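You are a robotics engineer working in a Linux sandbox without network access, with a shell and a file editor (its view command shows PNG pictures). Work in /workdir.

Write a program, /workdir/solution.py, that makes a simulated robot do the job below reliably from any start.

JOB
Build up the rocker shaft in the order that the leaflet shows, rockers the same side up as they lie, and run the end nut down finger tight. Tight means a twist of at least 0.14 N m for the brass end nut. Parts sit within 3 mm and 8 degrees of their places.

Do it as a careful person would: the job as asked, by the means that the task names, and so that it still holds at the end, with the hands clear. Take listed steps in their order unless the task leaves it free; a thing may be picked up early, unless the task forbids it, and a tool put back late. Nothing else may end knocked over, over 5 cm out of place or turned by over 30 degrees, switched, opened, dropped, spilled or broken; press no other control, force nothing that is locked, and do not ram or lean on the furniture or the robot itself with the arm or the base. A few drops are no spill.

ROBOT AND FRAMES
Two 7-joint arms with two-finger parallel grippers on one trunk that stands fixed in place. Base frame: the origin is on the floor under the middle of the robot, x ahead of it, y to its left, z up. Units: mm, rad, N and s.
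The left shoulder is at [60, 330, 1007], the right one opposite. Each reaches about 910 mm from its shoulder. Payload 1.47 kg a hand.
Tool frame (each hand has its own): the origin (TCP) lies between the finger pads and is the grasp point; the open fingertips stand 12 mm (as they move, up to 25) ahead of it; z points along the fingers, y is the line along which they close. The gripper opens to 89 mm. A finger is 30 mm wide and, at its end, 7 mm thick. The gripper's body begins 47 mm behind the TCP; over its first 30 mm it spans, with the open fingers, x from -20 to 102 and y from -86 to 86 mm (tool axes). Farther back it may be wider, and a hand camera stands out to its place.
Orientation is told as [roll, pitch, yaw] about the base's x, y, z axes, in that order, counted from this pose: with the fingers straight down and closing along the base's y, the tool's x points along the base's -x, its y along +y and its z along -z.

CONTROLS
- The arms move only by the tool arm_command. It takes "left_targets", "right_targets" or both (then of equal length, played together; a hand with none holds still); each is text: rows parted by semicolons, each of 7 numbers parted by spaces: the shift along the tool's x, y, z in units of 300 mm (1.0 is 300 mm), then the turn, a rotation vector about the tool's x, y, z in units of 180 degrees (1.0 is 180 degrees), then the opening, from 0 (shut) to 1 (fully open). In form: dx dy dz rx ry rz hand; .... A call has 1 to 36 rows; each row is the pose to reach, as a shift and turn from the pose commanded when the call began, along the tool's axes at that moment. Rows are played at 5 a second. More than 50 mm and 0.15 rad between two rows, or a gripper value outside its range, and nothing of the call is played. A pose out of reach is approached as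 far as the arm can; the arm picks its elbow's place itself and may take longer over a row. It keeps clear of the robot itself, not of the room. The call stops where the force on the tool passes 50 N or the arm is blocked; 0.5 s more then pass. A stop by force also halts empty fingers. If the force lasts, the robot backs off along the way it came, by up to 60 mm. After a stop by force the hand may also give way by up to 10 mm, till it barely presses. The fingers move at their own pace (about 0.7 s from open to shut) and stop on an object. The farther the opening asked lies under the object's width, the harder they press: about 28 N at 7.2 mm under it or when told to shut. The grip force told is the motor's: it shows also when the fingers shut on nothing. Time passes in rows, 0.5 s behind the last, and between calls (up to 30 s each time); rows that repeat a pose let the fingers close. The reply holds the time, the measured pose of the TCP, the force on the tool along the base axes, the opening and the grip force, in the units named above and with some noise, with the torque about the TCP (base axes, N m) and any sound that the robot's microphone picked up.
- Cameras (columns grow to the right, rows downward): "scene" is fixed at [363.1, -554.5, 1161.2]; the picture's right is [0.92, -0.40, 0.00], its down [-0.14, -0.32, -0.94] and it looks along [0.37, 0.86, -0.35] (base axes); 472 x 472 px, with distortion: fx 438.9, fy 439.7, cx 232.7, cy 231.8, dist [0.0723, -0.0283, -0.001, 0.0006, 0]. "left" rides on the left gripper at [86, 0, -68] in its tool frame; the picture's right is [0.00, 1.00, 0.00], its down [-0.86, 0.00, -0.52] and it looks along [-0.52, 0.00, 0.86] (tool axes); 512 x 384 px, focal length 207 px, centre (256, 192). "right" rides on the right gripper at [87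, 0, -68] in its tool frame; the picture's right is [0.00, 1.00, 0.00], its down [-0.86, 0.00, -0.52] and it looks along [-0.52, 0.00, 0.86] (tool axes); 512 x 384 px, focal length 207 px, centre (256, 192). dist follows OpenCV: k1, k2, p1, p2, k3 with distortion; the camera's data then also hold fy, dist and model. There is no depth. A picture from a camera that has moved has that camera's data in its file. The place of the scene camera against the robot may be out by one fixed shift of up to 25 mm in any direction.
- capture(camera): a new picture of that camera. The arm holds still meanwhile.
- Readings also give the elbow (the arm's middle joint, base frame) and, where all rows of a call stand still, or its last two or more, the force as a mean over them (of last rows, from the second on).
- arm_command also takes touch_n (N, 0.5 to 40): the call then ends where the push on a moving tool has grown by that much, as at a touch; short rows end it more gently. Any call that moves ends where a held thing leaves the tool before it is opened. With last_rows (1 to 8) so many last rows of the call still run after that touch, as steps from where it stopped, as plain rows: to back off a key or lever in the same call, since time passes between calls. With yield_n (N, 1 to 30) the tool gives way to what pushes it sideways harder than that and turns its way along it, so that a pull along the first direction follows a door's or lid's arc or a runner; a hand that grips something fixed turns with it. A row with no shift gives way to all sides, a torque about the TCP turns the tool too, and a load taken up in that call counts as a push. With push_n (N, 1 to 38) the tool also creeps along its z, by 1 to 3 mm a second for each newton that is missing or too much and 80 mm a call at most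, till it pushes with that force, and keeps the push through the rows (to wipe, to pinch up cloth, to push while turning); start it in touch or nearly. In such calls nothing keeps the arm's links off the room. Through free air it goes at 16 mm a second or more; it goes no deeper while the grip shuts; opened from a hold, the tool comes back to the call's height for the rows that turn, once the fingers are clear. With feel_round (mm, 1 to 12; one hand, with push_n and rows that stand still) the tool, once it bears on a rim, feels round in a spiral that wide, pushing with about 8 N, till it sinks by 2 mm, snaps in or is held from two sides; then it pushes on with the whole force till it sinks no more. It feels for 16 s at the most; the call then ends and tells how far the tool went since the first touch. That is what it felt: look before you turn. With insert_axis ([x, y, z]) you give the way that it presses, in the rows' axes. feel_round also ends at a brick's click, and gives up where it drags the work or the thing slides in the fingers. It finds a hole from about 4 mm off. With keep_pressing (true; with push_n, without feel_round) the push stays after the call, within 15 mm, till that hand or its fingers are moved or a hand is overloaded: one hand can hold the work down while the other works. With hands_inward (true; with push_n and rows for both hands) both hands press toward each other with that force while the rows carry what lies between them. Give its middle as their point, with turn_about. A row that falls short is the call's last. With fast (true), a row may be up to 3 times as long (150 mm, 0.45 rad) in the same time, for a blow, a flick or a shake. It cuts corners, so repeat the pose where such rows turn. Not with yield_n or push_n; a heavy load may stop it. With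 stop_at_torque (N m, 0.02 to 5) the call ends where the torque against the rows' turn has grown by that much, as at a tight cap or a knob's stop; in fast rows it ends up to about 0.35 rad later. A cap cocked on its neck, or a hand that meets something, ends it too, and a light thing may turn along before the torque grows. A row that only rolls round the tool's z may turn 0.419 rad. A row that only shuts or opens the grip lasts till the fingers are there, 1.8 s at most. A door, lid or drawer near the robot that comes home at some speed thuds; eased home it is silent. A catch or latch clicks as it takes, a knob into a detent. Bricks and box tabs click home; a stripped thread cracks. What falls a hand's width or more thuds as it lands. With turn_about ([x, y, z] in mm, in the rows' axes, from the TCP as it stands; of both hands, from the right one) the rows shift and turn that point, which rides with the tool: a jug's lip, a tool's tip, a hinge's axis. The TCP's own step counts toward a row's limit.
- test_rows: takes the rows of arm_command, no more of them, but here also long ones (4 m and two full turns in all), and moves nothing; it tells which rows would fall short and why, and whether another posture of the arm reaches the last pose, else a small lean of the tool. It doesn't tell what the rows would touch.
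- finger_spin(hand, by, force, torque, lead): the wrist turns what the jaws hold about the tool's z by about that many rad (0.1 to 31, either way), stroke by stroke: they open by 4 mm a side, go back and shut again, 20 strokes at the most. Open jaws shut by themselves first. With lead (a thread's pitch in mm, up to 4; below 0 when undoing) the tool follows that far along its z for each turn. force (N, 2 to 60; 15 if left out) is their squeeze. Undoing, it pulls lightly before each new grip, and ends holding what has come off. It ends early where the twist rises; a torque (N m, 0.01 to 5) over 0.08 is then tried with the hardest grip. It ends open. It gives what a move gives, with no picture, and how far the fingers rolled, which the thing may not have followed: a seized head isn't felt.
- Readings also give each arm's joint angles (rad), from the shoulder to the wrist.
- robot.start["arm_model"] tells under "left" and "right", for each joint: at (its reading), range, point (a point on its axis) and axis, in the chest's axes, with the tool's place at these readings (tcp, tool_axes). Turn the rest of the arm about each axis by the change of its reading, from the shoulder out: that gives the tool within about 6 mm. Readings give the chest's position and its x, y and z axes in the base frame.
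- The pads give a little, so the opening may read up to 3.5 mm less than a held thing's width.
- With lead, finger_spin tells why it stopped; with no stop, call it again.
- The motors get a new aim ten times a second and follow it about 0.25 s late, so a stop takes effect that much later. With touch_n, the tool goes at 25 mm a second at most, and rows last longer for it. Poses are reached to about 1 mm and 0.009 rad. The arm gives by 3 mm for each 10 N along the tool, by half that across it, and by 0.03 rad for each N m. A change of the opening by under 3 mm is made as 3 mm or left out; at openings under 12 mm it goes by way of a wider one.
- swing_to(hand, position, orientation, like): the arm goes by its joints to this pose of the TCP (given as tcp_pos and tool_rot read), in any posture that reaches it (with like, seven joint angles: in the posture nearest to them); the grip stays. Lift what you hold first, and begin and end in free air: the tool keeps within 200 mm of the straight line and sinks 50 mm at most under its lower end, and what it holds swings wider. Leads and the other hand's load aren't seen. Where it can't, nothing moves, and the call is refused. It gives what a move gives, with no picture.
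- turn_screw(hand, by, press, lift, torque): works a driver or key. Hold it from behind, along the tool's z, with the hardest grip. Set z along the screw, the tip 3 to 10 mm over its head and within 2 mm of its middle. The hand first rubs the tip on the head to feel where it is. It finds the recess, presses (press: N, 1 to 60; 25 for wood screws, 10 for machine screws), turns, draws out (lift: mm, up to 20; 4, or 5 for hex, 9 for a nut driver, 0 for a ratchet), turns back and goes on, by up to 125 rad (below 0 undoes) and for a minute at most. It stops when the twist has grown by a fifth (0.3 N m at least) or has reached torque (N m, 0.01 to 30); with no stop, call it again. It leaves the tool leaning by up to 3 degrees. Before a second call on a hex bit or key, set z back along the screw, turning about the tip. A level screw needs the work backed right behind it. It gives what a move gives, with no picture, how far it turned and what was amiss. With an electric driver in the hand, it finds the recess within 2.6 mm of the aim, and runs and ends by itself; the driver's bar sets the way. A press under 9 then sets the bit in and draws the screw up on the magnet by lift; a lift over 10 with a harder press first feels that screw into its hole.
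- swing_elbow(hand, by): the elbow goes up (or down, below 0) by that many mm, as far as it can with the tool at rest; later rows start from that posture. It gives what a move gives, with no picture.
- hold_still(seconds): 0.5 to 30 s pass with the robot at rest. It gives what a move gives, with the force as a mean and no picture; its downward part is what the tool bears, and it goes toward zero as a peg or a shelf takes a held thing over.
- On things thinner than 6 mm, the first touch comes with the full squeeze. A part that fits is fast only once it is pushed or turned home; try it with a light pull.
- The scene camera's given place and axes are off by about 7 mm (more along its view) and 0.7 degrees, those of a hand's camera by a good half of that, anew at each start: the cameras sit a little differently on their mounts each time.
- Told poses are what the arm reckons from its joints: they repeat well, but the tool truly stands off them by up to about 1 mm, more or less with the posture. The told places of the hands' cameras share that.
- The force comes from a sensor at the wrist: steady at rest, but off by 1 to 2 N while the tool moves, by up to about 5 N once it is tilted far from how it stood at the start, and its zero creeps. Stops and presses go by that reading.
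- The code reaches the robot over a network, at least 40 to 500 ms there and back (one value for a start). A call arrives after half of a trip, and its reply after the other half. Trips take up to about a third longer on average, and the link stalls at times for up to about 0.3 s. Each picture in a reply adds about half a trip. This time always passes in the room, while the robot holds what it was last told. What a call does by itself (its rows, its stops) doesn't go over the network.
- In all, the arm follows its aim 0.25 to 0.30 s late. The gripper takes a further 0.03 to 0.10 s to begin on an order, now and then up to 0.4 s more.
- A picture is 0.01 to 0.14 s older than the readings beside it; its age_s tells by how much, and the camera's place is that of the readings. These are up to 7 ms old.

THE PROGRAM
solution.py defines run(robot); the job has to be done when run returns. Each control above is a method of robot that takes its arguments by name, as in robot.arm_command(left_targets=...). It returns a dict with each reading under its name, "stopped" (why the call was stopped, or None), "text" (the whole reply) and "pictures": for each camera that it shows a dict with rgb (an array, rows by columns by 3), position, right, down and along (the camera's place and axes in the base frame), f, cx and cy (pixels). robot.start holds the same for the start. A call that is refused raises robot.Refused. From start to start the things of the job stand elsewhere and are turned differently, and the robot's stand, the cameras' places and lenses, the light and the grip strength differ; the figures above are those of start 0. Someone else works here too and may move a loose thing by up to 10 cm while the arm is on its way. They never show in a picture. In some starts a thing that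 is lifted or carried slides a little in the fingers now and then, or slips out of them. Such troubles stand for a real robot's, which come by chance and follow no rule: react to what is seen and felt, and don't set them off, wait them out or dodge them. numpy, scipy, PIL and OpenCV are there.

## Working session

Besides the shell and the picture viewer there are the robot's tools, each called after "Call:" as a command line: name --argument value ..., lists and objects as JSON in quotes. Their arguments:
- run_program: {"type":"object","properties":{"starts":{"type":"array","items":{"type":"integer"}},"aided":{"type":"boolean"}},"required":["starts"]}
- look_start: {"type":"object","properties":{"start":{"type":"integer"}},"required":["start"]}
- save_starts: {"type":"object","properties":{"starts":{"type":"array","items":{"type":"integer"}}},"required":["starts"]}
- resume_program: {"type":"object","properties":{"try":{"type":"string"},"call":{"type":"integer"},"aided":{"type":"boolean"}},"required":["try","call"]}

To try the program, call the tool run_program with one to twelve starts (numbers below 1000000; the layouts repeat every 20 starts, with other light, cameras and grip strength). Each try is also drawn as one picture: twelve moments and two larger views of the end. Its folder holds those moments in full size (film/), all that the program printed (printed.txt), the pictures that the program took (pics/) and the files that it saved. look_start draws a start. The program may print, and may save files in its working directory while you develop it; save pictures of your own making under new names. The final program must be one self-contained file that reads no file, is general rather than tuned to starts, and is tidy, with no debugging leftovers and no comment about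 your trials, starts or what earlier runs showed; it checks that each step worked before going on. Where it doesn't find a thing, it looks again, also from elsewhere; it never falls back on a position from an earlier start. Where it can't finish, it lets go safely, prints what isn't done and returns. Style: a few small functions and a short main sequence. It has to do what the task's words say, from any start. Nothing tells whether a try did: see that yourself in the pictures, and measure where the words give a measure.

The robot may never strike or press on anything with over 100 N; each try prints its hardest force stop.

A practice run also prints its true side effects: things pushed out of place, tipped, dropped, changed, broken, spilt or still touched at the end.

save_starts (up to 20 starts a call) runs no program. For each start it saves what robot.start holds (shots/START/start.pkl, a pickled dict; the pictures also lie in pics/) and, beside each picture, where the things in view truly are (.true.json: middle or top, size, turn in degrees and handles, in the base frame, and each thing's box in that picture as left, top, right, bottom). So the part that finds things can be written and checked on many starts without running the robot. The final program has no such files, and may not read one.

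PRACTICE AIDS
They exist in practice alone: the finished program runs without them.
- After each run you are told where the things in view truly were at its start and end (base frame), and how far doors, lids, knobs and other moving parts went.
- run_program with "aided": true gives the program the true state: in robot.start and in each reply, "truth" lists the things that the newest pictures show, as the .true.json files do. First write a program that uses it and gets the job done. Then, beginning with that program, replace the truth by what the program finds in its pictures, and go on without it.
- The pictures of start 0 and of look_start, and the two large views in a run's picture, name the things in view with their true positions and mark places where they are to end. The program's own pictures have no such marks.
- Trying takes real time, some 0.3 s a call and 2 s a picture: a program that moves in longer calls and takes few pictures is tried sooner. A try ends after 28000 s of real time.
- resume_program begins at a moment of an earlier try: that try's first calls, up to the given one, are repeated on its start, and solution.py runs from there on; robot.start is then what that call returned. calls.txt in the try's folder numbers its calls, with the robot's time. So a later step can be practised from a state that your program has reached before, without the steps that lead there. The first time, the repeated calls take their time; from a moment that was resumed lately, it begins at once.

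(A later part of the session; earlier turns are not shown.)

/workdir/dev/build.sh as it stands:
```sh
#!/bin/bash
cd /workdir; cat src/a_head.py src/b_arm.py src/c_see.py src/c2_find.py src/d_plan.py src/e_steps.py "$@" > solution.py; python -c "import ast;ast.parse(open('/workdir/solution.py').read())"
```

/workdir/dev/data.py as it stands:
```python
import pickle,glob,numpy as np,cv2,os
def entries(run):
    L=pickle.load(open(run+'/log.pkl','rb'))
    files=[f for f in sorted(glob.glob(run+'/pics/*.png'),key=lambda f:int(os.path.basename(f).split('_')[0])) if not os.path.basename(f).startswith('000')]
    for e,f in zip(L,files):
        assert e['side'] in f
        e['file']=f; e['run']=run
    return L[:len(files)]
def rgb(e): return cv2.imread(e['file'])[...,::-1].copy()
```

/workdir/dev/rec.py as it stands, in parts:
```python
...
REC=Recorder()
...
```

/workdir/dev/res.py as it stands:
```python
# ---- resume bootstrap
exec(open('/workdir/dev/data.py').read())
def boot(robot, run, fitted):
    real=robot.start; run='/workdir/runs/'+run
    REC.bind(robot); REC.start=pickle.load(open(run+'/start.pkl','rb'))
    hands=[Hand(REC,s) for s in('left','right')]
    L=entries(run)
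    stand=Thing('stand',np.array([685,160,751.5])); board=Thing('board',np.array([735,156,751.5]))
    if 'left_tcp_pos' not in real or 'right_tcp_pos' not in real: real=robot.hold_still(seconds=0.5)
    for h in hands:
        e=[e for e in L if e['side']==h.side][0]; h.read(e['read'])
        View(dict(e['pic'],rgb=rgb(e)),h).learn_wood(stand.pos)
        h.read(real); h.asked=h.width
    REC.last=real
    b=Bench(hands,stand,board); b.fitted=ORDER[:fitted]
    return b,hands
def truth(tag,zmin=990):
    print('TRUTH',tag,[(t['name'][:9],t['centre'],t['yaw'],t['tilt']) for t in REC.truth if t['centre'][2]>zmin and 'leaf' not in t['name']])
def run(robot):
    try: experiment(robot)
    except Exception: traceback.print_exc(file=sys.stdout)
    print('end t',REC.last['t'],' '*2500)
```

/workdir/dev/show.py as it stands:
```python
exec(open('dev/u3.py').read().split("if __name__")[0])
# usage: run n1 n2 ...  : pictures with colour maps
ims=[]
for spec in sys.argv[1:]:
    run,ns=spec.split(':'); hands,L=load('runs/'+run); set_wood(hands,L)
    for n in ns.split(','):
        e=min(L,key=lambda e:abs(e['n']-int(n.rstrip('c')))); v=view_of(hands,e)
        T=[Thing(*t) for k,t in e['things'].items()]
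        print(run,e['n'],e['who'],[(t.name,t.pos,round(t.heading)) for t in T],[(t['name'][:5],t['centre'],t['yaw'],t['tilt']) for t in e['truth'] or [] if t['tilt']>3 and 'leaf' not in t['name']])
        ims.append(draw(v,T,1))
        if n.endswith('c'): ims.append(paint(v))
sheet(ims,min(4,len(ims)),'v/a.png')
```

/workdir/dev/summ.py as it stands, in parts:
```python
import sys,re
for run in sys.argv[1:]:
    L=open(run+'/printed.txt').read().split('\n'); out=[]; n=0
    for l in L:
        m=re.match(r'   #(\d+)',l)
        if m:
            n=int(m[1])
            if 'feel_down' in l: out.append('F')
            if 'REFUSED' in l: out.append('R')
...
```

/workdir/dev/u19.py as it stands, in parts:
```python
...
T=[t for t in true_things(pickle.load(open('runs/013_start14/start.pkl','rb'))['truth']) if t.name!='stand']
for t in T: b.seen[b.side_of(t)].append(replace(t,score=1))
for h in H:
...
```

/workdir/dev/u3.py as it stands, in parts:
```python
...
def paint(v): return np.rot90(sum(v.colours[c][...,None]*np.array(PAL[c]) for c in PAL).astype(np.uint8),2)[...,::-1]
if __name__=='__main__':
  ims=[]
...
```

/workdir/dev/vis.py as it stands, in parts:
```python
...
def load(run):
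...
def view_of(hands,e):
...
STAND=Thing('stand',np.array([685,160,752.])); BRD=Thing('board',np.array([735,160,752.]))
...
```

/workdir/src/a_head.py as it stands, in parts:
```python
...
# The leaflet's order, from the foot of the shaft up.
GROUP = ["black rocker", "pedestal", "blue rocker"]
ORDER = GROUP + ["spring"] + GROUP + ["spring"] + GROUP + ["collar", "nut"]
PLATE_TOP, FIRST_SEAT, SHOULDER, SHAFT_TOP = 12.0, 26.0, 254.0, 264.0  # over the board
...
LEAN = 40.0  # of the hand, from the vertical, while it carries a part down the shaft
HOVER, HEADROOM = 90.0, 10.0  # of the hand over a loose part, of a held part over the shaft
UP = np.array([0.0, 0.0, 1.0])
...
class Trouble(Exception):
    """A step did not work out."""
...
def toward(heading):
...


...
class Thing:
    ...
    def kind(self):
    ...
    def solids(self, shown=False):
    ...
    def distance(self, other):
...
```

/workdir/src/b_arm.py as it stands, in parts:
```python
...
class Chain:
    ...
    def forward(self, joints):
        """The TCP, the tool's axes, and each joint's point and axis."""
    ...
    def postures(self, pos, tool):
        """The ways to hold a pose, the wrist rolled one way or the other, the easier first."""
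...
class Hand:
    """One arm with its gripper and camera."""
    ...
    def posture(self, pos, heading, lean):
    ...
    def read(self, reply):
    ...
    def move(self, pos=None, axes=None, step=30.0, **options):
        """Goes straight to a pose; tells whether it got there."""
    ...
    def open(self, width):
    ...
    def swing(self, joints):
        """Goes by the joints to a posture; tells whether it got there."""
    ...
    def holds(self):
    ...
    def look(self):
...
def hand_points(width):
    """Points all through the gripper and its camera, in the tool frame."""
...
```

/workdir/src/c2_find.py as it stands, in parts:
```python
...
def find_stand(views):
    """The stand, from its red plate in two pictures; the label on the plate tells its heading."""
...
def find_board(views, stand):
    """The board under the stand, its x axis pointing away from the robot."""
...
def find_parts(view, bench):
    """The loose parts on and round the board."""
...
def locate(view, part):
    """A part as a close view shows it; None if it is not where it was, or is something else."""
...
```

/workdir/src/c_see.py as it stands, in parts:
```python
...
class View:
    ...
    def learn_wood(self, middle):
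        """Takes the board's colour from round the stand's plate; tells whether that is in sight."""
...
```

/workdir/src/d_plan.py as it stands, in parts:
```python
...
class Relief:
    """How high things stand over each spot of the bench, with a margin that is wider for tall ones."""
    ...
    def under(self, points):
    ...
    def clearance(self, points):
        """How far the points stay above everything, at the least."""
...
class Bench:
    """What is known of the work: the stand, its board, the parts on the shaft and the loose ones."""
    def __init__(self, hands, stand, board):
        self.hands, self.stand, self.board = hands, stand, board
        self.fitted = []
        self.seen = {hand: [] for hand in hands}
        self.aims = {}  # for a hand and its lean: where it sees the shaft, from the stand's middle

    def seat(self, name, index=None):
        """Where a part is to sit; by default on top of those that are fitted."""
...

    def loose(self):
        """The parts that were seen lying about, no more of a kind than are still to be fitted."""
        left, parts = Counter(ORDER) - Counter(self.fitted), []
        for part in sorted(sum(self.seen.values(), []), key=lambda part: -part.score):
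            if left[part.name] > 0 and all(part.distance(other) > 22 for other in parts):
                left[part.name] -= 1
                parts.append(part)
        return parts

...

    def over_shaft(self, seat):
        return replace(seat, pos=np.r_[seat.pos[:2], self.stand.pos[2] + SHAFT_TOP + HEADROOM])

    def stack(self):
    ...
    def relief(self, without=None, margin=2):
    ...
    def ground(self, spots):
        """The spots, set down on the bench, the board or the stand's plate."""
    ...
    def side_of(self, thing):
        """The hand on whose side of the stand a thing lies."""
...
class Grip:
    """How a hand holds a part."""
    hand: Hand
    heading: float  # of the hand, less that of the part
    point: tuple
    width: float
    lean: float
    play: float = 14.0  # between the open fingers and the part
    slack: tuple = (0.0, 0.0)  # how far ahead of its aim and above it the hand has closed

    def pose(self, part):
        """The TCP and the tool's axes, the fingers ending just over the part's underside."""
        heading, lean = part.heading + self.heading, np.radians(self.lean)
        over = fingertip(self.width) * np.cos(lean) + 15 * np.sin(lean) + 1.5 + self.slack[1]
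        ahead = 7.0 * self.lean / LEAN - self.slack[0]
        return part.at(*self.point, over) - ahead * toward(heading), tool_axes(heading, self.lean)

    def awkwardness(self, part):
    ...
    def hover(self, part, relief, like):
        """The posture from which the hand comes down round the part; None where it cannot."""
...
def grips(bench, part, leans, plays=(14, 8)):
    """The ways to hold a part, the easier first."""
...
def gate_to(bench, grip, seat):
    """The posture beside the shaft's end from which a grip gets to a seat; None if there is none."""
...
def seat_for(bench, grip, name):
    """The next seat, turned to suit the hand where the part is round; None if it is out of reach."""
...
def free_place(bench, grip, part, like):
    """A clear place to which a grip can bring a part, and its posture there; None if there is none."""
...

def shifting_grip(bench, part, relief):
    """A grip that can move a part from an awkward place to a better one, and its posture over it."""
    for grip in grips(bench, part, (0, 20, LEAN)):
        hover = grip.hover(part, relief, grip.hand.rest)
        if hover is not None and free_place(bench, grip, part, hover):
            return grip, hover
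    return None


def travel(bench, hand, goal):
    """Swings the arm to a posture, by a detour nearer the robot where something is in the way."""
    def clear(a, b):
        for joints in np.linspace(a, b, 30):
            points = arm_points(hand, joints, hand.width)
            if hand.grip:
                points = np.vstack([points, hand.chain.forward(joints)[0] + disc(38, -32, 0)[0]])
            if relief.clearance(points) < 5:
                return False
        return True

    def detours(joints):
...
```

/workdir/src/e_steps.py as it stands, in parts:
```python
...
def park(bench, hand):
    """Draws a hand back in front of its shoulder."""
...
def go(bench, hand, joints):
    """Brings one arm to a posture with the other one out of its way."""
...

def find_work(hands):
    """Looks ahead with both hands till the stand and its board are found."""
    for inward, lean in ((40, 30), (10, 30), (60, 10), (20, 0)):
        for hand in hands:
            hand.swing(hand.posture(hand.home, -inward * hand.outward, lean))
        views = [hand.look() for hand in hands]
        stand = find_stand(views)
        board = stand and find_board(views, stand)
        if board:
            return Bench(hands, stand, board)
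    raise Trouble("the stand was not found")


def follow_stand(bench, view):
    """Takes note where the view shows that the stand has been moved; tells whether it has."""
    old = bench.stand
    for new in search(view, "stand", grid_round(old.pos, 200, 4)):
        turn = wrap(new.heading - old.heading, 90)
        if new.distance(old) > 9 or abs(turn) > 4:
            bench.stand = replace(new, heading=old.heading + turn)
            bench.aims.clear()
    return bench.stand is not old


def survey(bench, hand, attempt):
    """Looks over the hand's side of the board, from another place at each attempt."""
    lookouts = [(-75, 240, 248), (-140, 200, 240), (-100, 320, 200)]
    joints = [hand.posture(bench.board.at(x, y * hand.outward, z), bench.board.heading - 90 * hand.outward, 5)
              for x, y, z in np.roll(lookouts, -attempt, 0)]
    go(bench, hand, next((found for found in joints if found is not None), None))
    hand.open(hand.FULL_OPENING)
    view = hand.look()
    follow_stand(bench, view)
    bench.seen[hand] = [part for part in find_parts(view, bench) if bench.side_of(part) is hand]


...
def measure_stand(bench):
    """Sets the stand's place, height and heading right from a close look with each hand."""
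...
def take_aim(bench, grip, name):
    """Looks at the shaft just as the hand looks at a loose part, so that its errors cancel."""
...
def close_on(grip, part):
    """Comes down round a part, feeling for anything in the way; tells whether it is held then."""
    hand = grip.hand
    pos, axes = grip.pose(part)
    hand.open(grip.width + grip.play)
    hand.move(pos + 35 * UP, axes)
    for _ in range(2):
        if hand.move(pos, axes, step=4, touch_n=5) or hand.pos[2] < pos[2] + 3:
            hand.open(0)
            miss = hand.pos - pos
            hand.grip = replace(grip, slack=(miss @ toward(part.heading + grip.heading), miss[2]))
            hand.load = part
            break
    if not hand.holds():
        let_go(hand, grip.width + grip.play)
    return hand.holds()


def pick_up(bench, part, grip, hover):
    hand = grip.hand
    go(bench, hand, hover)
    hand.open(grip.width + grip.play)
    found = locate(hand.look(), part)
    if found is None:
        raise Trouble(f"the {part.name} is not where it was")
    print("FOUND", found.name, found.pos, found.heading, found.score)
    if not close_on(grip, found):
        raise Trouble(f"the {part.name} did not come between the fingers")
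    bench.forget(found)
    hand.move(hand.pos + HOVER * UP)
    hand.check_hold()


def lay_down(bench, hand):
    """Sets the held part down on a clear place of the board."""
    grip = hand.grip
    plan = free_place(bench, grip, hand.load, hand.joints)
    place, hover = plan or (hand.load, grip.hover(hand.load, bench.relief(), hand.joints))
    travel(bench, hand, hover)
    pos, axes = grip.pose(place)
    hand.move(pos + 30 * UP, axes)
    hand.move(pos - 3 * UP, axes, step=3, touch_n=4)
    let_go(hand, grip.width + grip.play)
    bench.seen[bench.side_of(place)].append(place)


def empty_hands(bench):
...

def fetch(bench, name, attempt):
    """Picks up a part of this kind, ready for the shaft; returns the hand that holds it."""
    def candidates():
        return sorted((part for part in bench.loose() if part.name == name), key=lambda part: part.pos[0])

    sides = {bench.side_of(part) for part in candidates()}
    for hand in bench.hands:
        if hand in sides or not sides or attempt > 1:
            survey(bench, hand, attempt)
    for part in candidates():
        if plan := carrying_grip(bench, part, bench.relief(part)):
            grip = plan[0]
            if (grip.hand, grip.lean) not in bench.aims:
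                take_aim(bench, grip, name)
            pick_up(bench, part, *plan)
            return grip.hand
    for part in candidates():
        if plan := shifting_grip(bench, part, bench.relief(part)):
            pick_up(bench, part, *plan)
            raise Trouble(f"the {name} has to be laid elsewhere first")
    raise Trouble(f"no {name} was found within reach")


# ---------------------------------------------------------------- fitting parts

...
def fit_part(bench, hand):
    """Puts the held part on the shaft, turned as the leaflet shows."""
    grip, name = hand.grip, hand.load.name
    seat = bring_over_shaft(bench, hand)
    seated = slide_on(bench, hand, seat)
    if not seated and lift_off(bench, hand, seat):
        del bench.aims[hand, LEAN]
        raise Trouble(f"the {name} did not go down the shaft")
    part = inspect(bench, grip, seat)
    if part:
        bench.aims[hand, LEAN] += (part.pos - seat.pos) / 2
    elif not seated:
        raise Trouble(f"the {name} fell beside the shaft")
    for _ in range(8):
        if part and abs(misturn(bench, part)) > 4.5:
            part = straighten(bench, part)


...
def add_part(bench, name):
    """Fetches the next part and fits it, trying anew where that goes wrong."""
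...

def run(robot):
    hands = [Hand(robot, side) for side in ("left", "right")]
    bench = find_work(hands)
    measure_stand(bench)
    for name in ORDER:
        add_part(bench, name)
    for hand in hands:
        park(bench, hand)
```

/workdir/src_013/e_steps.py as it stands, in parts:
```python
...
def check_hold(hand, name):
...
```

```bash
cd /workdir; grep ">>" runs/011_start8/printed.txt | cut -c1-260 | tail -12; grep ">>" runs/010_start8/printed.txt | cut -c1-260 | head -24; python dev/show.py 013_start14:325,313,318,330
```

```text
>> touch [ 685.7  158.3 1041.4] [0.1 0.2 1.5] stopped in row 10 (left hand): the force on the tool changed by as much as was asked; the  [-1.0, 0.0, -3.0, 4.0, -18.0, 0.0, 0.0] [([686.0, 157.0, 1022.0], 0)]
>> spin [ 684.1  158.7 1038.2] [-0.2 -0.1  0.7] None [0.0, 1.0, 0.0, 5.0, -17.0, -4.0, 74.0] [([685.0, 159.0, 1020.0], 0)]
>> undo [ 685.3  159.  1039. ] [-0.3 -0.1  0.8] it turns too hard, or the strokes slip, at about 0.73 N m [0.0, 1.0, 0.0, 5.0, -17.0, -4.0, 23.0] [([685.0, 159.0, 1021.0], 0)]
>> up [ 685.6  159.  1044.9] [-0.5  0.1  0. ] None [0.0, 1.0, 0.0, 5.0, -17.0, -4.0, 23.0] [([685.0, 159.0, 1023.0], 0)]
>> touch [ 688.4  160.4 1043.4] [-0.4 -0.1  0.8] stopped in row 8 (left hand): the force on the tool changed by as much as was asked; the c [0.0, 1.0, 0.0, 5.0, -17.0, -4.0, 23.0] [([688.0, 160.0, 1022.0], 0)]
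>> spin [ 688.1  160.8 1050. ] [-0.1  0.1  1. ] the grip shut on nothing [0.0, 1.0, 0.0, 5.0, -17.0, -7.0] [([873.0, 223.0, 758.0], 180)]
>> undo [ 688.1  160.8 1049.9] [-0.1  0.1  0.8] the jaws are shut, and hold nothing [0.0, 1.0, 0.0, 5.0, -17.0, -7.0] [([873.0, 223.0, 758.0], 180)]
>> up [ 688.2  161.1 1054.6] [-0.2 -0.1  0.7] None [0.0, 1.0, 0.0, 5.0, -17.0, -7.0] [([873.0, 223.0, 758.0], 180)]
>> touch [ 682.9  163.1 1040.2] [-0.2  0.   1.3] stopped in row 15 (left hand): the force on the tool changed by as much as was asked; the  [0.0, 1.0, 0.0, 5.0, -17.0, -7.0] [([873.0, 223.0, 758.0], 180)]
>> spin [ 683.   163.  1040.2] [0. 0. 1.] the jaws are shut, and hold nothing [0.0, 1.0, 0.0, 5.0, -17.0, -7.0] [([873.0, 223.0, 758.0], 180)]
>> undo [ 683.   163.  1040.2] [0. 0. 1.] the jaws are shut, and hold nothing [0.0, 1.0, 0.0, 5.0, -17.0, -7.0] [([873.0, 223.0, 758.0], 180)]
>> up [ 683.2  163.  1044.5] [ 0.1 -0.2  0.8] None [0.0, 1.0, 0.0, 5.0, -17.0, -7.0] [([873.0, 223.0, 758.0], 180)]
>> touch [ 684.8  164.  1041.4] [-0.3 -0.2  1.4] stopped in row 7 (left hand): the force on the tool changed by as much [('bla', -2.0), ('all', 0.0), ('blu', 0.0), ('yel', -1.0), ('bla', -1.0), ('roc', 8.0), ('roc', 0.0), ('all', 0.0), ('blu', -1.0), ('yel', 0
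>> feel [ 684.9  161.3 1040.3] [-0.2 -0.3  1.6] stopped in row 1 (left hand): it sank and bears again, or is held from [('bla', -3.0), ('all', 0.0), ('blu', 0.0), ('yel', -1.0), ('bla', -1.0), ('roc', 8.0), ('roc', 0.0), ('all', -1.0), ('blu', 0.0), ('yel', 1.
>> up [ 685.2  160.8 1048. ] [-0.4 -0.1  1.7] None [('bla', -3.0), ('all', 0.0), ('blu', 0.0), ('yel', -1.0), ('bla', -1.0), ('roc', 8.0), ('roc', 0.0), ('all', -1.0), ('blu', 0.0), ('yel', 1.0), ('bla', -2.0), ('all', 2.0), ('blu', -21.0), ('bro', -10.0), ('b
>> touch [ 689.3  164.5 1041.1] [ 0.  -0.1  1. ] stopped in row 5 (left hand): the force on the tool changed by as much [('bla', -3.0), ('all', 0.0), ('blu', 0.0), ('yel', -1.0), ('bla', -1.0), ('roc', 8.0), ('roc', 0.0), ('all', -1.0), ('blu', 0.0), ('yel', 1
>> feel [ 686.   161.5 1040.2] [-0.2  0.5  1.4] stopped in row 1 (left hand): it sank and bears again, or is held from [('bla', -3.0), ('all', 0.0), ('blu', 0.0), ('yel', -1.0), ('bla', -1.0), ('roc', 8.0), ('roc', 0.0), ('all', -2.0), ('blu', 0.0), ('yel', 2.
>> up [ 685.8  161.5 1045. ] [-0.3 -0.2  0.4] None [('bla', -3.0), ('all', 0.0), ('blu', 0.0), ('yel', -1.0), ('bla', -1.0), ('roc', 8.0), ('roc', 0.0), ('all', -2.0), ('blu', 0.0), ('yel', 2.0), ('bla', -2.0), ('all', 4.0), ('blu', -22.0), ('bro', -4.0), ('br
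>> touch [ 686.9  158.9 1041.1] [-0.4  0.1  1.2] stopped in row 7 (left hand): the force on the tool changed by as much [('bla', -3.0), ('all', 0.0), ('blu', 0.0), ('yel', -1.0), ('bla', -1.0), ('roc', 8.0), ('roc', 0.0), ('all', -2.0), ('blu', 0.0), ('yel', 2
>> feel [ 686.1  160.9 1039.8] [-2.2  2.   2.1] None [('bla', -3.0), ('all', 0.0), ('blu', 0.0), ('yel', 0.0), ('bla', 0.0), ('roc', 8.0), ('roc', 0.0), ('all', 0.0), ('blu', 0.0), ('yel', 2.0), ('bla', -1.0), ('all', 8.0), ('blu', -18.0), ('bro', -5.0), ('bra
>> up [ 686.7  159.4 1044.3] [-0.5  0.   0.1] None [('bla', -3.0), ('all', 0.0), ('blu', 0.0), ('yel', 0.0), ('bla', 0.0), ('roc', 8.0), ('roc', 0.0), ('all', 0.0), ('blu', 0.0), ('yel', 2.0), ('bla', -1.0), ('all', 8.0), ('blu', -18.0), ('bro', -5.0), ('bra',
>> touch [ 684.8  161.6 1039.9] [ 4.  -1.  -0.6] stopped in row 7 (left hand): the force on the tool changed by as much [('bla', -3.0), ('all', 0.0), ('blu', -1.0), ('yel', -2.0), ('bla', -2.0), ('roc', 8.0), ('roc', 0.0), ('all', 0.0), ('blu', 1.0), ('yel', 2
>> feel [ 684.   161.7 1039.7] [ 4.9 -0.5  2.2] None [('bla', -3.0), ('all', 0.0), ('blu', -1.0), ('yel', -2.0), ('bla', -2.0), ('roc', 8.0), ('roc', 0.0), ('all', 0.0), ('blu', 1.0), ('yel', 2.0), ('bla', -1.0), ('all', 10.0), ('blu', -18.0), ('bro', -6.0), (
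>> up [ 682.5  160.8 1045.7] [-0.2 -0.1  0.3] None [('bla', -3.0), ('all', 0.0), ('blu', -1.0), ('yel', -2.0), ('bla', -2.0), ('roc', 8.0), ('roc', 0.0), ('all', 0.0), ('blu', 1.0), ('yel', 2.0), ('bla', -1.0), ('all', 10.0), ('blu', -18.0), ('bro', -6.0), ('b
>> touch [ 688.   161.7 1040.5] [ 0.1 -0.1  0.9] stopped in row 7 (left hand): the force on the tool changed by as much [('bla', -3.0), ('all', 0.0), ('blu', -1.0), ('yel', -2.0), ('bla', -2.0), ('roc', 8.0), ('roc', 0.0), ('all', 0.0), ('blu', 1.0), ('yel', 2
>> feel [ 684.4  162.3 1039.2] [-1.3  0.1  1.1] stopped in row 1 (left hand): it sank and bears again, or is held from [('bla', -3.0), ('all', 0.0), ('blu', -1.0), ('yel', -1.0), ('bla', -1.0), ('roc', 8.0), ('roc', 0.0), ('all', 5.0), ('blu', 1.0), ('yel', 1.
>> up [ 685.   162.3 1048. ] [-1.1  0.2  2. ] None [('bla', -3.0), ('all', 0.0), ('blu', -1.0), ('yel', -1.0), ('bla', -1.0), ('roc', 8.0), ('roc', 0.0), ('all', 5.0), ('blu', 1.0), ('yel', 1.0), ('bla', -1.0), ('all', 10.0), ('blu', -16.0), ('bro', -5.0), ('b
>> touch [ 684.6  162.3 1039.3] [-1.1  0.4  1.8] stopped in row 4 (left hand): the force on the tool changed by as much [('bla', -3.0), ('all', 0.0), ('blu', -1.0), ('yel', -1.0), ('bla', -1.0), ('roc', 8.0), ('roc', 0.0), ('all', 5.0), ('blu', 1.0), ('yel', 1
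>> spin [ 685.7  159.8 1038. ] [-0.3 -0.3  0.8] None [('bla', -3.0), ('all', 0.0), ('blu', -1.0), ('yel', -1.0), ('bla', -1.0), ('roc', 8.0), ('roc', 0.0), ('all', 5.0), ('blu', 1.0), ('yel', 1.0), ('bla', -1.0), ('all', 10.0), ('blu', -16.0), ('bro', -5.0), (
>> spin off [ 685.7  159.6 1036.7] [-0.3 -0.1  1.1] None [('bla', -3.0), ('all', 0.0), ('blu', -1.0), ('yel', -1.0), ('bla', -1.0), ('roc', 8.0), ('roc', 0.0), ('all', 5.0), ('blu', 1.0), ('yel', 1.0), ('bla', -1.0), ('all', 10.0), ('blu', -16.0), ('bro', -5.0
>> spin off [ 685.   159.9 1034.2] [-0.3 -0.2  0.8] None [('bla', -3.0), ('all', 0.0), ('blu', -1.0), ('yel', -1.0), ('bla', -1.0), ('roc', 8.0), ('roc', 0.0), ('all', 5.0), ('blu', 1.0), ('yel', 1.0), ('bla', -1.0), ('all', 10.0), ('blu', -16.0), ('bro', -5.0
013_start14 325 persist>fit_nut>bring_over_shaft [('nut', array([ 685.93,  160.69, 1005.12]), 60)] []
013_start14 313 persist>fit_nut>fetch>take_aim>look_down_on [('nut', array([ 685.93,  160.69, 1005.12]), 60)] []
013_start14 318 persist>fit_nut>fetch>pick_up [('nut', array([644.68,  47.12, 751.12]), 60)] []
013_start14 334 persist>fit_nut>inspect [('nut', array([ 685.1 ,  160.62, 1005.12]), 60)] []
```

View /workdir/v/a.png

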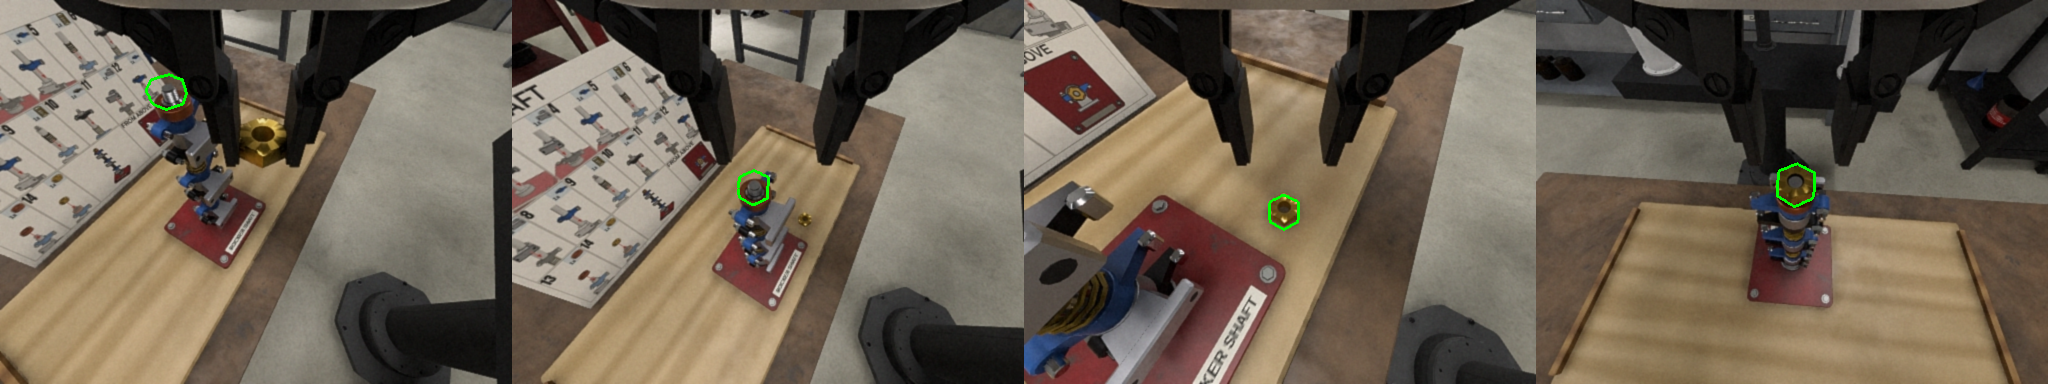

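```bash
cd /workdir; python - <<'EOF'
def sub(fn,a,b):
    s=open(fn).read(); assert s.count(a)==1,(fn,a,s.count(a)); open(fn,'w').write(s.replace(a,b))
f='src/e_steps.py'
sub(f,'''    for _ in range(8):
        if hand.width < hand.grip.width - 3:
            break
''','''    for _ in range(8):
        if hand.width < hand.grip.width - 3 or rise > SHAFT_TOP - SHOULDER + 2.3:
            break
''')
EOF
cat > dev/x1.py <<'EOF'
def experiment(robot):
    b,H=boot(robot,'013_start14',12); h=H[0]
    b.aims[h,0]=np.array([0.,0.8,0])
    add_part(b,'nut')
    truth('end')
EOF
dev/build.sh dev/rec.py dev/res.py dev/x1.py; tail -3 runs/015_start14/calls.txt
```

```text
320 585.9 s arm_command
321 585.9 s capture
322 586.9 s arm_command
```

Call:
resume_program --try "015_start14" --call 322 --aided true

```text
start 14: the program ran to its end; ended at 701 s after 57 calls; force stops 0; side effects: none; picture: runs/016_start14/film.png
truly, at the start (base frame, mm): black exhaust rocker middle [692.0, 405.0, 760.0], turned -82.0 degrees; alloy pedestal middle [700.0, 304.0, 762.0], turned -86.0 degrees; blue inlet rocker middle [767.0, -110.0, 760.0], turned -85.0 degrees; yellow spacer spring middle [620.0, -20.0, 767.0], turned -90.0 degrees; black exhaust rocker middle [621.0, 410.0, 760.0], turned -96.0 degrees; alloy pedestal middle [780.0, 311.0, 762.0], turned -95.0 degrees; blue inlet rocker middle [691.0, -105.0, 760.0], turned -98.0 degrees; yellow spacer spring middle [690.0, -20.0, 767.0], turned -90.0 degrees; black exhaust rocker middle [766.0, 410.0, 760.0], turned -94.0 degrees; alloy pedestal middle [620.0, 305.0, 762.0], turned -90.0 degrees; blue inlet rocker middle [622.0, -110.0, 760.0], turned -86.0 degrees; bronze thrust collar middle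 [765.0, -10.0, 757.0], turned -90.0 degrees; brass end nut middle [645.0, 45.0, 758.0], turned -90.0 degrees
truly, at the end (base frame, mm): black exhaust rocker middle [686.0, 155.0, 868.0], turned -96.0 degrees; alloy pedestal middle [676.0, 159.0, 804.0], turned -89.0 degrees; blue inlet rocker middle [687.0, 155.0, 986.0], turned -90.0 degrees; yellow spacer spring middle [685.0, 160.0, 845.0], turned -90.0 degrees; black exhaust rocker middle [687.0, 155.0, 786.0], turned -92.0 degrees; alloy pedestal middle [676.0, 159.0, 968.0], turned -90.0 degrees; blue inlet rocker middle [687.0, 155.0, 904.0], turned -91.0 degrees; yellow spacer spring middle [685.0, 160.0, 927.0], turned -90.0 degrees; black exhaust rocker middle [687.0, 155.0, 950.0], turned -92.0 degrees; alloy pedestal middle [676.0, 160.0, 886.0], turned -91.0 degrees; blue inlet rocker middle [687.0, 155.0, 822.0], turned -90.0 degrees; bronze thrust collar middle [685.0, 160.0, 999.0], turned -90.0 degrees; brass end nut middle [705.0, 198.0, 770.0], turned 40.0 degrees; rocker shaft stand middle [685.0, 160.0, 884.0], turned -90.0 degrees; rocker job board middle [735.0, 160.0, 752.0], turned -90.0 degrees
```

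```bash
cd /workdir; python dev/summ.py runs/016_start14 | cut -c1-160 | head -14; cp runs/013_start14/start.pkl runs/016_start14/start.pkl; ls runs/016_start14/pics | head -5; python - <<'EOF'
import sys; sys.path.insert(0,'dev')
from data import *
L=pickle.load(open('runs/016_start14/log.pkl','rb')); print([(e['n'],e['side']) for e in L])
fs=sorted(glob.glob('runs/016_start14/pics/*.png')); print(len(fs))
ims=[cv2.imread(f) for f in fs[-len(L):] if 'left' in f][:3]
cv2.imwrite('v/a.png',np.hstack([np.rot90(i,2) for i in ims]))
EOF
```

```text
runs/016_start14 
    #7 no nut was found within reach; trying again | 
    #10 no nut was found within reach; trying again | 
    #15 no nut was found within reach; trying again | 
    #21 no nut was found within reach; trying again | 
    #27 no nut was found within reach; trying again | 
    #33 no nut was found within reach; trying again | 
    #39 no nut was found within reach; trying again | 
    #45 no nut was found within reach; trying again | 
    #51 no nut was found within reach; trying again | 
    #57 no nut was found within reach; trying again | 
    #57 Traceback (most recent call last): | 
    #57 try: experiment(robot) | 
    #57 add_part(b,'nut') | 
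370_left.json
370_left.png
374_right.json
374_right.png
377_left.json
[(3, 'left'), (7, 'right'), (10, 'left'), (12, 'left'), (15, 'right'), (18, 'left'), (21, 'right'), (24, 'left'), (27, 'right'), (30, 'left'), (33, 'right'), (36, 'left'), (39, 'right'), (42, 'left'), (45, 'right'), (48, 'left'), (51, 'right'), (54, 'left'), (57, 'right')]
19
```

View /workdir/v/a.png

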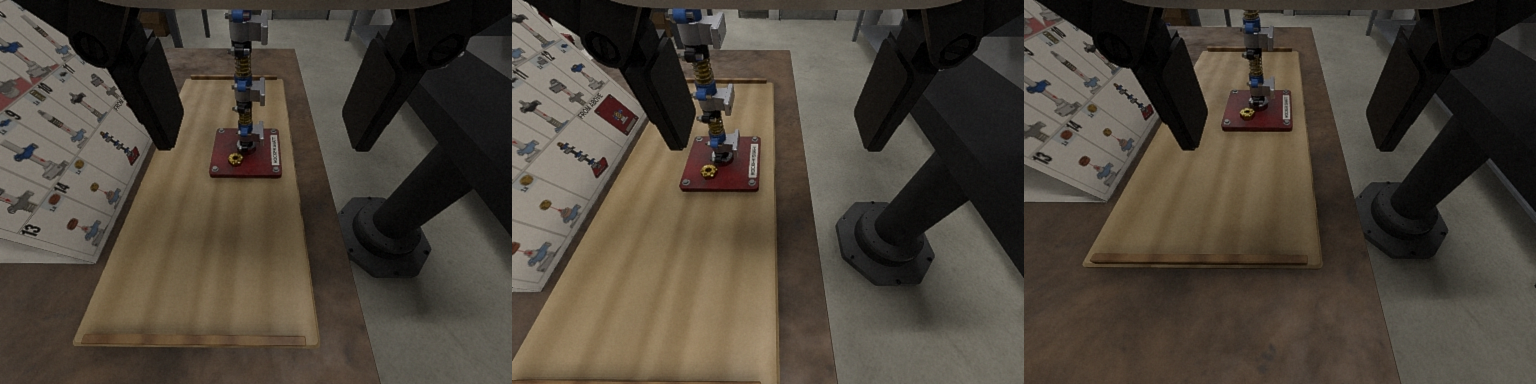

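```bash
cd /workdir; cat > dev/u18.py <<'EOF'
exec(open('dev/vis.py').read())
hands,L0=load('runs/013_start14'); H=[hands['left'],hands['right']]
for e in L0[:2]: view_of(hands,e).learn_wood(STAND.pos)
L=entries('runs/016_start14')
b=Bench(H,STAND,BRD); b.fitted=ORDER[:12]
for e in L[:7]:
    v=view_of(hands,e); print(e['n'],[(t.name,t.pos,round(t.heading),round(t.score,2)) for t in find_parts(v,b)])
nut=Thing('nut',np.array([705,198,764.]),10.)
rel=b.relief()
for g in grips(b,nut,(0,20,LEAN),[8]):
    if g.hand is H[0]:
        pos,axes=g.pose(nut); pts=pos + hand_points(g.width+g.play) @ axes.T; c=pts[:,2]-rel.under(pts)
        print(g.heading+10,g.lean,'%.0f'%c.min(),pts[c.argmin()],len(g.hand.chain.postures(pos,axes)))
EOF
python dev/u18.py
```

```text
3 [('nut', array([702.9, 190.3, 763. ]), 21, np.float64(0.61)), ('spring', array([704.3, 193. , 763. ]), 0, np.float64(0.47))]
7 []
10 [('nut', array([708. , 189.3, 763. ]), 10, np.float64(0.5)), ('spring', array([706.9, 192.9, 763. ]), 0, np.float64(0.44))]
12 []
15 []
18 [('nut', array([701.9, 189.6, 763. ]), 17, np.float64(0.62)), ('spring', array([703.5, 192.4, 763. ]), 0, np.float64(0.48))]
21 []
-50 0 -250 [696.26 171.08 765.94] 1
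-50 20 -240 [698.87 167.97 776.17] 1
-50 40.0 -235 [687.42 181.61 769.05] 1
-110 0 -224 [683.89 189.72 765.94] 1
-110 20 -217 [685.72 194.73 772.75] 1
-110 40.0 -215 [685.98 195.44 775.48] 1
10 0 -250 [694.4  171.76 765.94] 1
10 20 -238 [699.57 176.23 765.91] 1
10 40.0 -234 [693.34 171.57 781.92] 2
-170 0 -250 [694.4  171.76 765.94] 2
-170 20 -242 [695.02 171.87 774.46] 0
-170 40.0 -234 [692.23 174.93 781.9 ] 0
70 0 -224 [685.61 194.42 765.94] 1
70 20 -224 [685.9  195.24 765.91] 1
70 40.0 -213 [685.07 192.94 776.56] 1
130 0 -250 [696.26 171.08 765.94] 2
130 20 -239 [685.8  175.77 777.1 ] 0
130 40.0 -238 [688.27 180.6  765.84] 0
```

```bash
cd /workdir; cat > dev/u20.py <<'EOF'
# reachability of dropped parts round the stack
exec(open('dev/vis.py').read())
hands,L0=load('runs/013_start14'); H=[hands['left'],hands['right']]
b=Bench(H,STAND,BRD)
def ok(part,rel,G):
    for k,GG in enumerate(G):
        for g in GG:
            if g.hover(part,rel,g.hand.rest) is not None: return str(k)
    return '#'
def maps(cases,variants,step=15,span=105):
    rows=[]
    for name,n,hd in cases:
        b.fitted=ORDER[:n]; rel=b.relief(); low=Relief(BRD,[STAND]+b.stack()[:1],0); col=[]
        for x in range(span,-span-1,-step):
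            s=''
            for y in range(span,-span-1,-step):
                pos=b.ground(np.array([[685.+x,160+y,0]]))[0]; p=Thing(name,pos,hd)
                if low.clearance(np.vstack([q[0] for q in p.solids()])+[0,0,p.kind.height-13.9 if p.kind.height>14 else 0])<-6 and np.hypot(x,y)<60: s+='.'; continue
                s+=ok(p,rel,[v(p) for v in variants])
            col.append(s)
        rows.append(['%-*s'%(len(s),name[:9]+str(hd))]+col)
    for r in zip(*rows): print('   '.join(r))
if __name__=='__main__':
    maps([('black rocker',8,10),('blue rocker',10,-15),('pedestal',9,10),('spring',7,0),('collar',11,0),('nut',12,10)],
     [lambda p:grips(b,p,[LEAN],[8]),lambda p:grips(b,p,[0,20],[8]),lambda p:[replace(g,slack=(-9,0)) for g in grips(b,p,[20],[8])],lambda p:grips(b,p,[55],[8])])
EOF
time python dev/u20.py
```

```text
black roc10       blue rock-15      pedestal10        spring0           collar0           nut10          
00000000000##00   000000000000000   00###########00   000000000000000   000000000000000   00000########00
00############0   00###########00   00###########00   001#########000   00##########000   00###########00
00###########00   00###########00   00############0   001##########00   00###########00   01###########00
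0020000###00#00   00#000####00#00   00#0##########0   00#000####00#00   002000####00#00   01#########0#00
00#02#####00#00   00#00#####00#00   00#2#.....#####   00#00#####00#00   00#02######0#00   02#01#####00#00
00#02.....#2#00   00#0.....##2#00   00#2.......##00   00#02...###2#00   00#02....##2#00   00#02...###2#00
00#0.......2#00   00#0.......##00   00#0.......0#00   00#02......##00   00#0.......##00   00#0.......##00
00#0.......2#00   00#0.......2#00   00#1.......2#00   00#0.......2#00   00#0.......0#00   00#0.......2#00
00#0.......2#00   00#0.......2#00   00#0.......2#00   00#0#......2#00   00#0.......2#00   00#2#......2#00
00#0#....##1#00   00#0#......0#00   00#0#....##2#00   00#0###.###0#00   00#0#....##0#00   00#0##...##0#00
00#00#####20#00   00#02#####00#00   00202######0#00   00#02#####20#00   00#00#####00#00   00#00#####20#00
00#002200000200   00#000022200#00   002022222000#00   00#000222000#00   002000222000200   00#002222000#00
000#######00000   0000########000   002##########00   000#########000   000########2000   000#########200
000000000000000   000000000000000   000000000000000   000000000000000   000000000000000   000000000000000
###############   ###############   ###############   ###############   ###############   ###############
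real	1m10.886s
user	1m10.976s
sys	0m0.100s
```

```bash
cd /workdir; python - <<'EOF'
def sub(fn,a,b):
    s=open(fn).read(); assert s.count(a)==1,(fn,a,s.count(a)); open(fn,'w').write(s.replace(a,b))
def between(fn,a,b,new):
    s=open(fn).read(); i=s.index(a); j=s.index(b,i) if b else len(s); open(fn,'w').write(s[:i]+new+s[j:])
f='src/d_plan.py'
between(f,'def shifting_grip(','def travel(','''def shifting_grip(bench, part, relief):
    """A grip that can move a part from an awkward place to a better one, and its posture over it."""
    for slack in ((0, 0), (-4, 0), (0, 5), (-8, 0), (-4, 5), (0, 10)):
        for grip in grips(bench, part, (20, 0, LEAN)):
            grip = replace(grip, slack=slack, carries=False)
            hover = grip.hover(part, relief, grip.hand.rest)
            if hover is not None and free_place(bench, grip, part, hover):
                return grip, hover
    return None


def choose(bench, name):
    """A loose part of this kind, a grip for it and the posture over it."""
    for planner, part in product((carrying_grip, shifting_grip), bench.loose(name)):
        if plan := planner(bench, part, bench.relief(part)):
            return part, *plan
    raise Trouble(f"no {name} was found within reach")


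''')
sub(f,'''    slack: tuple = (0.0, 0.0)  # how far ahead of its aim and above it the hand has closed
''','''    slack: tuple = (0.0, 0.0)  # how far ahead of its best place and above it the hand closes
    carries: bool = True  # onto the shaft, rather than only to a better place
''')
between(f,'    def loose(self','    def over_shaft','''    def loose(self, name=None):
        """The parts that were seen lying about, no more of a kind than are still to be fitted."""
        left, parts = Counter(ORDER) - Counter(self.fitted), []
        for part in sorted(self.seen, key=lambda part: -part.score):
            if left[part.name] > 0 and all(part.distance(other) > 22 for other in parts):
                left[part.name] -= 1
                parts.append(part)
        return sorted((part for part in parts if name in (None, part.name)), key=lambda part: part.pos[0])

    def forget(self, part):
        self.seen = [other for other in self.seen if other.distance(part) > 22]

''')
sub(f,'''        self.fitted = []
        self.seen = {hand: [] for hand in hands}
''','''        self.fitted, self.seen = [], []
''')
f='src/e_steps.py'
sub(f,'''    bench.seen[hand] = [part for part in find_parts(view, bench) if bench.side_of(part) is hand]
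''','''    bench.seen = ([part for part in bench.seen if bench.side_of(part) is not hand]
                  + [part for part in find_parts(view, bench) if bench.side_of(part) is hand])
''')
between(f,'def find_work(','def follow_stand(','''def find_work(hands):
    """Looks ahead with both hands till the stand and its board are found."""
    for inward, lean in ((40, 30), (10, 30), (60, 10), (20, 0), (40, 20)):
        for hand in hands:
            hand.swing(hand.posture(hand.home, -inward * hand.outward, lean))
        views = [hand.look() for hand in hands]
        stand = find_stand(views)
        board = stand and find_board(views, stand)
        if board:
            bench = Bench(hands, stand, board)
            with suppress(Trouble):
                measure_stand(bench)
                return bench
            withdraw(bench)
    raise Trouble("the stand was not found")


''')
sub(f,'''            hand.grip = replace(grip, slack=(miss @ toward(part.heading + grip.heading), miss[2]))
''','''            ahead = miss @ toward(part.heading + grip.heading)
            hand.grip = replace(grip, slack=(grip.slack[0] + ahead, grip.slack[1] + miss[2]))
''')
sub(f,'hand.pos[2] < pos[2] + 3:','hand.pos[2] < pos[2] + (3 if grip.carries else 7):')
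between(f,'def pick_up(','def lay_down(','''def look_closely(bench, part, grip, hover):
    """Brings the open hand over a loose part; returns the part as it is seen from there."""
    go(bench, grip.hand, hover)
    grip.hand.open(grip.width + grip.play)
    found = locate(grip.hand.look(), part)
    bench.forget(part)
    if found is None:
        raise Trouble(f"the {part.name} is not where it was")
    print("FOUND", found.name, found.pos, found.heading, found.score, grip.heading, grip.lean, grip.play, grip.slack)
    bench.seen.append(found)
    return found


def pick_up(bench, part, grip):
    if not close_on(grip, part):
        raise Trouble(f"the {part.name} did not come between the fingers")
    bench.forget(part)
    grip.hand.move(grip.hand.pos + HOVER * UP)
    grip.hand.check_hold()


''')
sub(f,"bench.seen[bench.side_of(place)].append(place)","bench.seen.append(place)")
between(f,'def fetch(','# ---------------------------------------------------------------- fitting','''def withdraw(bench):
    empty_hands(bench)
    for hand in bench.hands:
        with suppress(Trouble):
            park(bench, hand)


def fetch(bench, name, attempt):
    """Picks up a part of this kind, ready for the shaft; returns the hand that holds it."""
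    sides = {bench.side_of(part) for part in bench.loose(name)}
    for hand in bench.hands:
        if hand in sides or not sides or attempt > 1:
            survey(bench, hand, attempt)
    for _ in range(5):
        part, grip, hover = choose(bench, name)
        if grip.carries and (grip.hand, grip.lean) not in bench.aims:
            take_aim(bench, grip, name)
        part = look_closely(bench, part, grip, hover)
        if grip.hover(part, bench.relief(part), hover) is not None:
            pick_up(bench, part, grip)
            if grip.carries:
                return grip.hand
            lay_down(bench, grip.hand)
    raise Trouble(f"the {name} lies awkwardly")


''')
between(f,'def run(robot)',None,'''def run(robot):
    bench = None
    try:
        bench = find_work([Hand(robot, side) for side in ("left", "right")])
        for name in ORDER:
            add_part(bench, name)
        print("The rocker shaft is built up and its nut is tight.")
    except (Trouble, robot.Refused) as trouble:
        left = ORDER[len(bench.fitted):] if bench else ORDER
        print(f"Not done: {trouble}. Still to be fitted: {', '.join(left)}.")
    if bench:
        withdraw(bench)
''')
EOF
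sed -i 's/for t in T: b.seen\[b.side_of(t)\].append(replace(t,score=1))/b.seen=[replace(t,score=1) for t in T]/' dev/u19.py; python dev/u19.py | cut -c1-60 | tail -3
cat > dev/chaos.py <<'EOF'
# ---- emulated mishaps
RNG=np.random.default_rng(int(time.time()*1000)%100000) if 'time' in globals() else np.random.default_rng()
def drop_towards(hand,goal,share):
    """open the fingers on the way to goal"""
    start=hand.pos.copy(); d=goal-start; w=hand.grip.width
    n=max(2,int(np.linalg.norm(d)/30)+1); k=int(share*n); fr=hand.axes
    rows=[[*(fr.T@d*(i+1)/n/300),0,0,0,0 if i<k else (w+16)/89] for i in range(n)]
    hand.read(REC.arm_command(**{hand.side+'_targets':'; '.join(' '.join('%.5f'%v for v in r) for r in rows)}))
    hand.asked=w+16; hand.open(0); hand.look()
    print('CHAOS dropped',hand.load.name,(start+share*d).round(),[(t['name'][:5],t['centre'],t['yaw'],t['tilt']) for t in REC.truth if 'leaf' not in t['name'] and hand.load.name.split()[0] in t['name'].replace('alloy','').replace('end','')])
COUNT=Counter()
_bos=bring_over_shaft
def bring_over_shaft(bench,hand):
    key=len(bench.fitted); COUNT[key]+=1; r=RNG.random() if COUNT[key]==1 else 1
    if r<PCHAOS[0]:
        grip=replace(hand.grip,slack=(0,0)); seat=seat_for(bench,grip,hand.load.name); gate=gate_to(bench,grip,seat)
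        if RNG.random()<0.5:
            travel(bench,hand,gate); seat=replace(seat,pos=seat.pos+bench.aims[hand,grip.lean])
            drop_towards(hand,hand.grip.pose(bench.over_shaft(seat))[0],RNG.random()*0.8)
            return seat
        if hand.load.name!='nut':
            drop_towards(hand,hand.chain.forward(gate)[0],RNG.random()); hand.check_hold()
    return _bos(bench,hand)
_so=slide_on
def slide_on(bench,hand,seat):
    if COUNT[len(bench.fitted)]==1 and hand.holds() and RNG.random()<PCHAOS[1]:
        pos,axes=hand.grip.pose(replace(bench.over_shaft(seat),heading=seat.heading+RNG.uniform(-25,25)))
        hand.move(pos-8*UP,axes,step=2,touch_n=3); hand.open(hand.grip.width+14); hand.open(0); print('CHAOS released at top')
    return _so(bench,hand,seat)
_co=close_on
def close_on(grip,part):
    if grip.carries and part.pos[2]<770 and RNG.random()<PCHAOS[2]:
        lean=grip.lean+RNG.uniform(6,16)*(1 if grip.lean==0 else -1); print('CHAOS tilted',part.name,round(lean-grip.lean))
        ok=_co(replace(grip,lean=lean),part)
        if ok:
            h=grip.hand; h.grip=replace(h.grip,lean=grip.lean); h.move(h.pos+25*UP); h.move(h.pos,grip.pose(part)[1]); h.move(h.pos-10*UP)
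        return ok
    return _co(grip,part)
PCHAOS=(0.25,0.2,0.15)
EOF
dev/build.sh dev/rec.py dev/chaos.py
```

```text
blue  r 68 14: [ 764. -112.  872.] q7 1.6 | [ 641.   52. 105
colla r 60 14: [762. -16. 872.] q7 1.9 | [ 627.   59. 1056.]
nut l -60 14: [ 605.   45. 1052.] q7 2.6 [645.  45. 869.] q7
```

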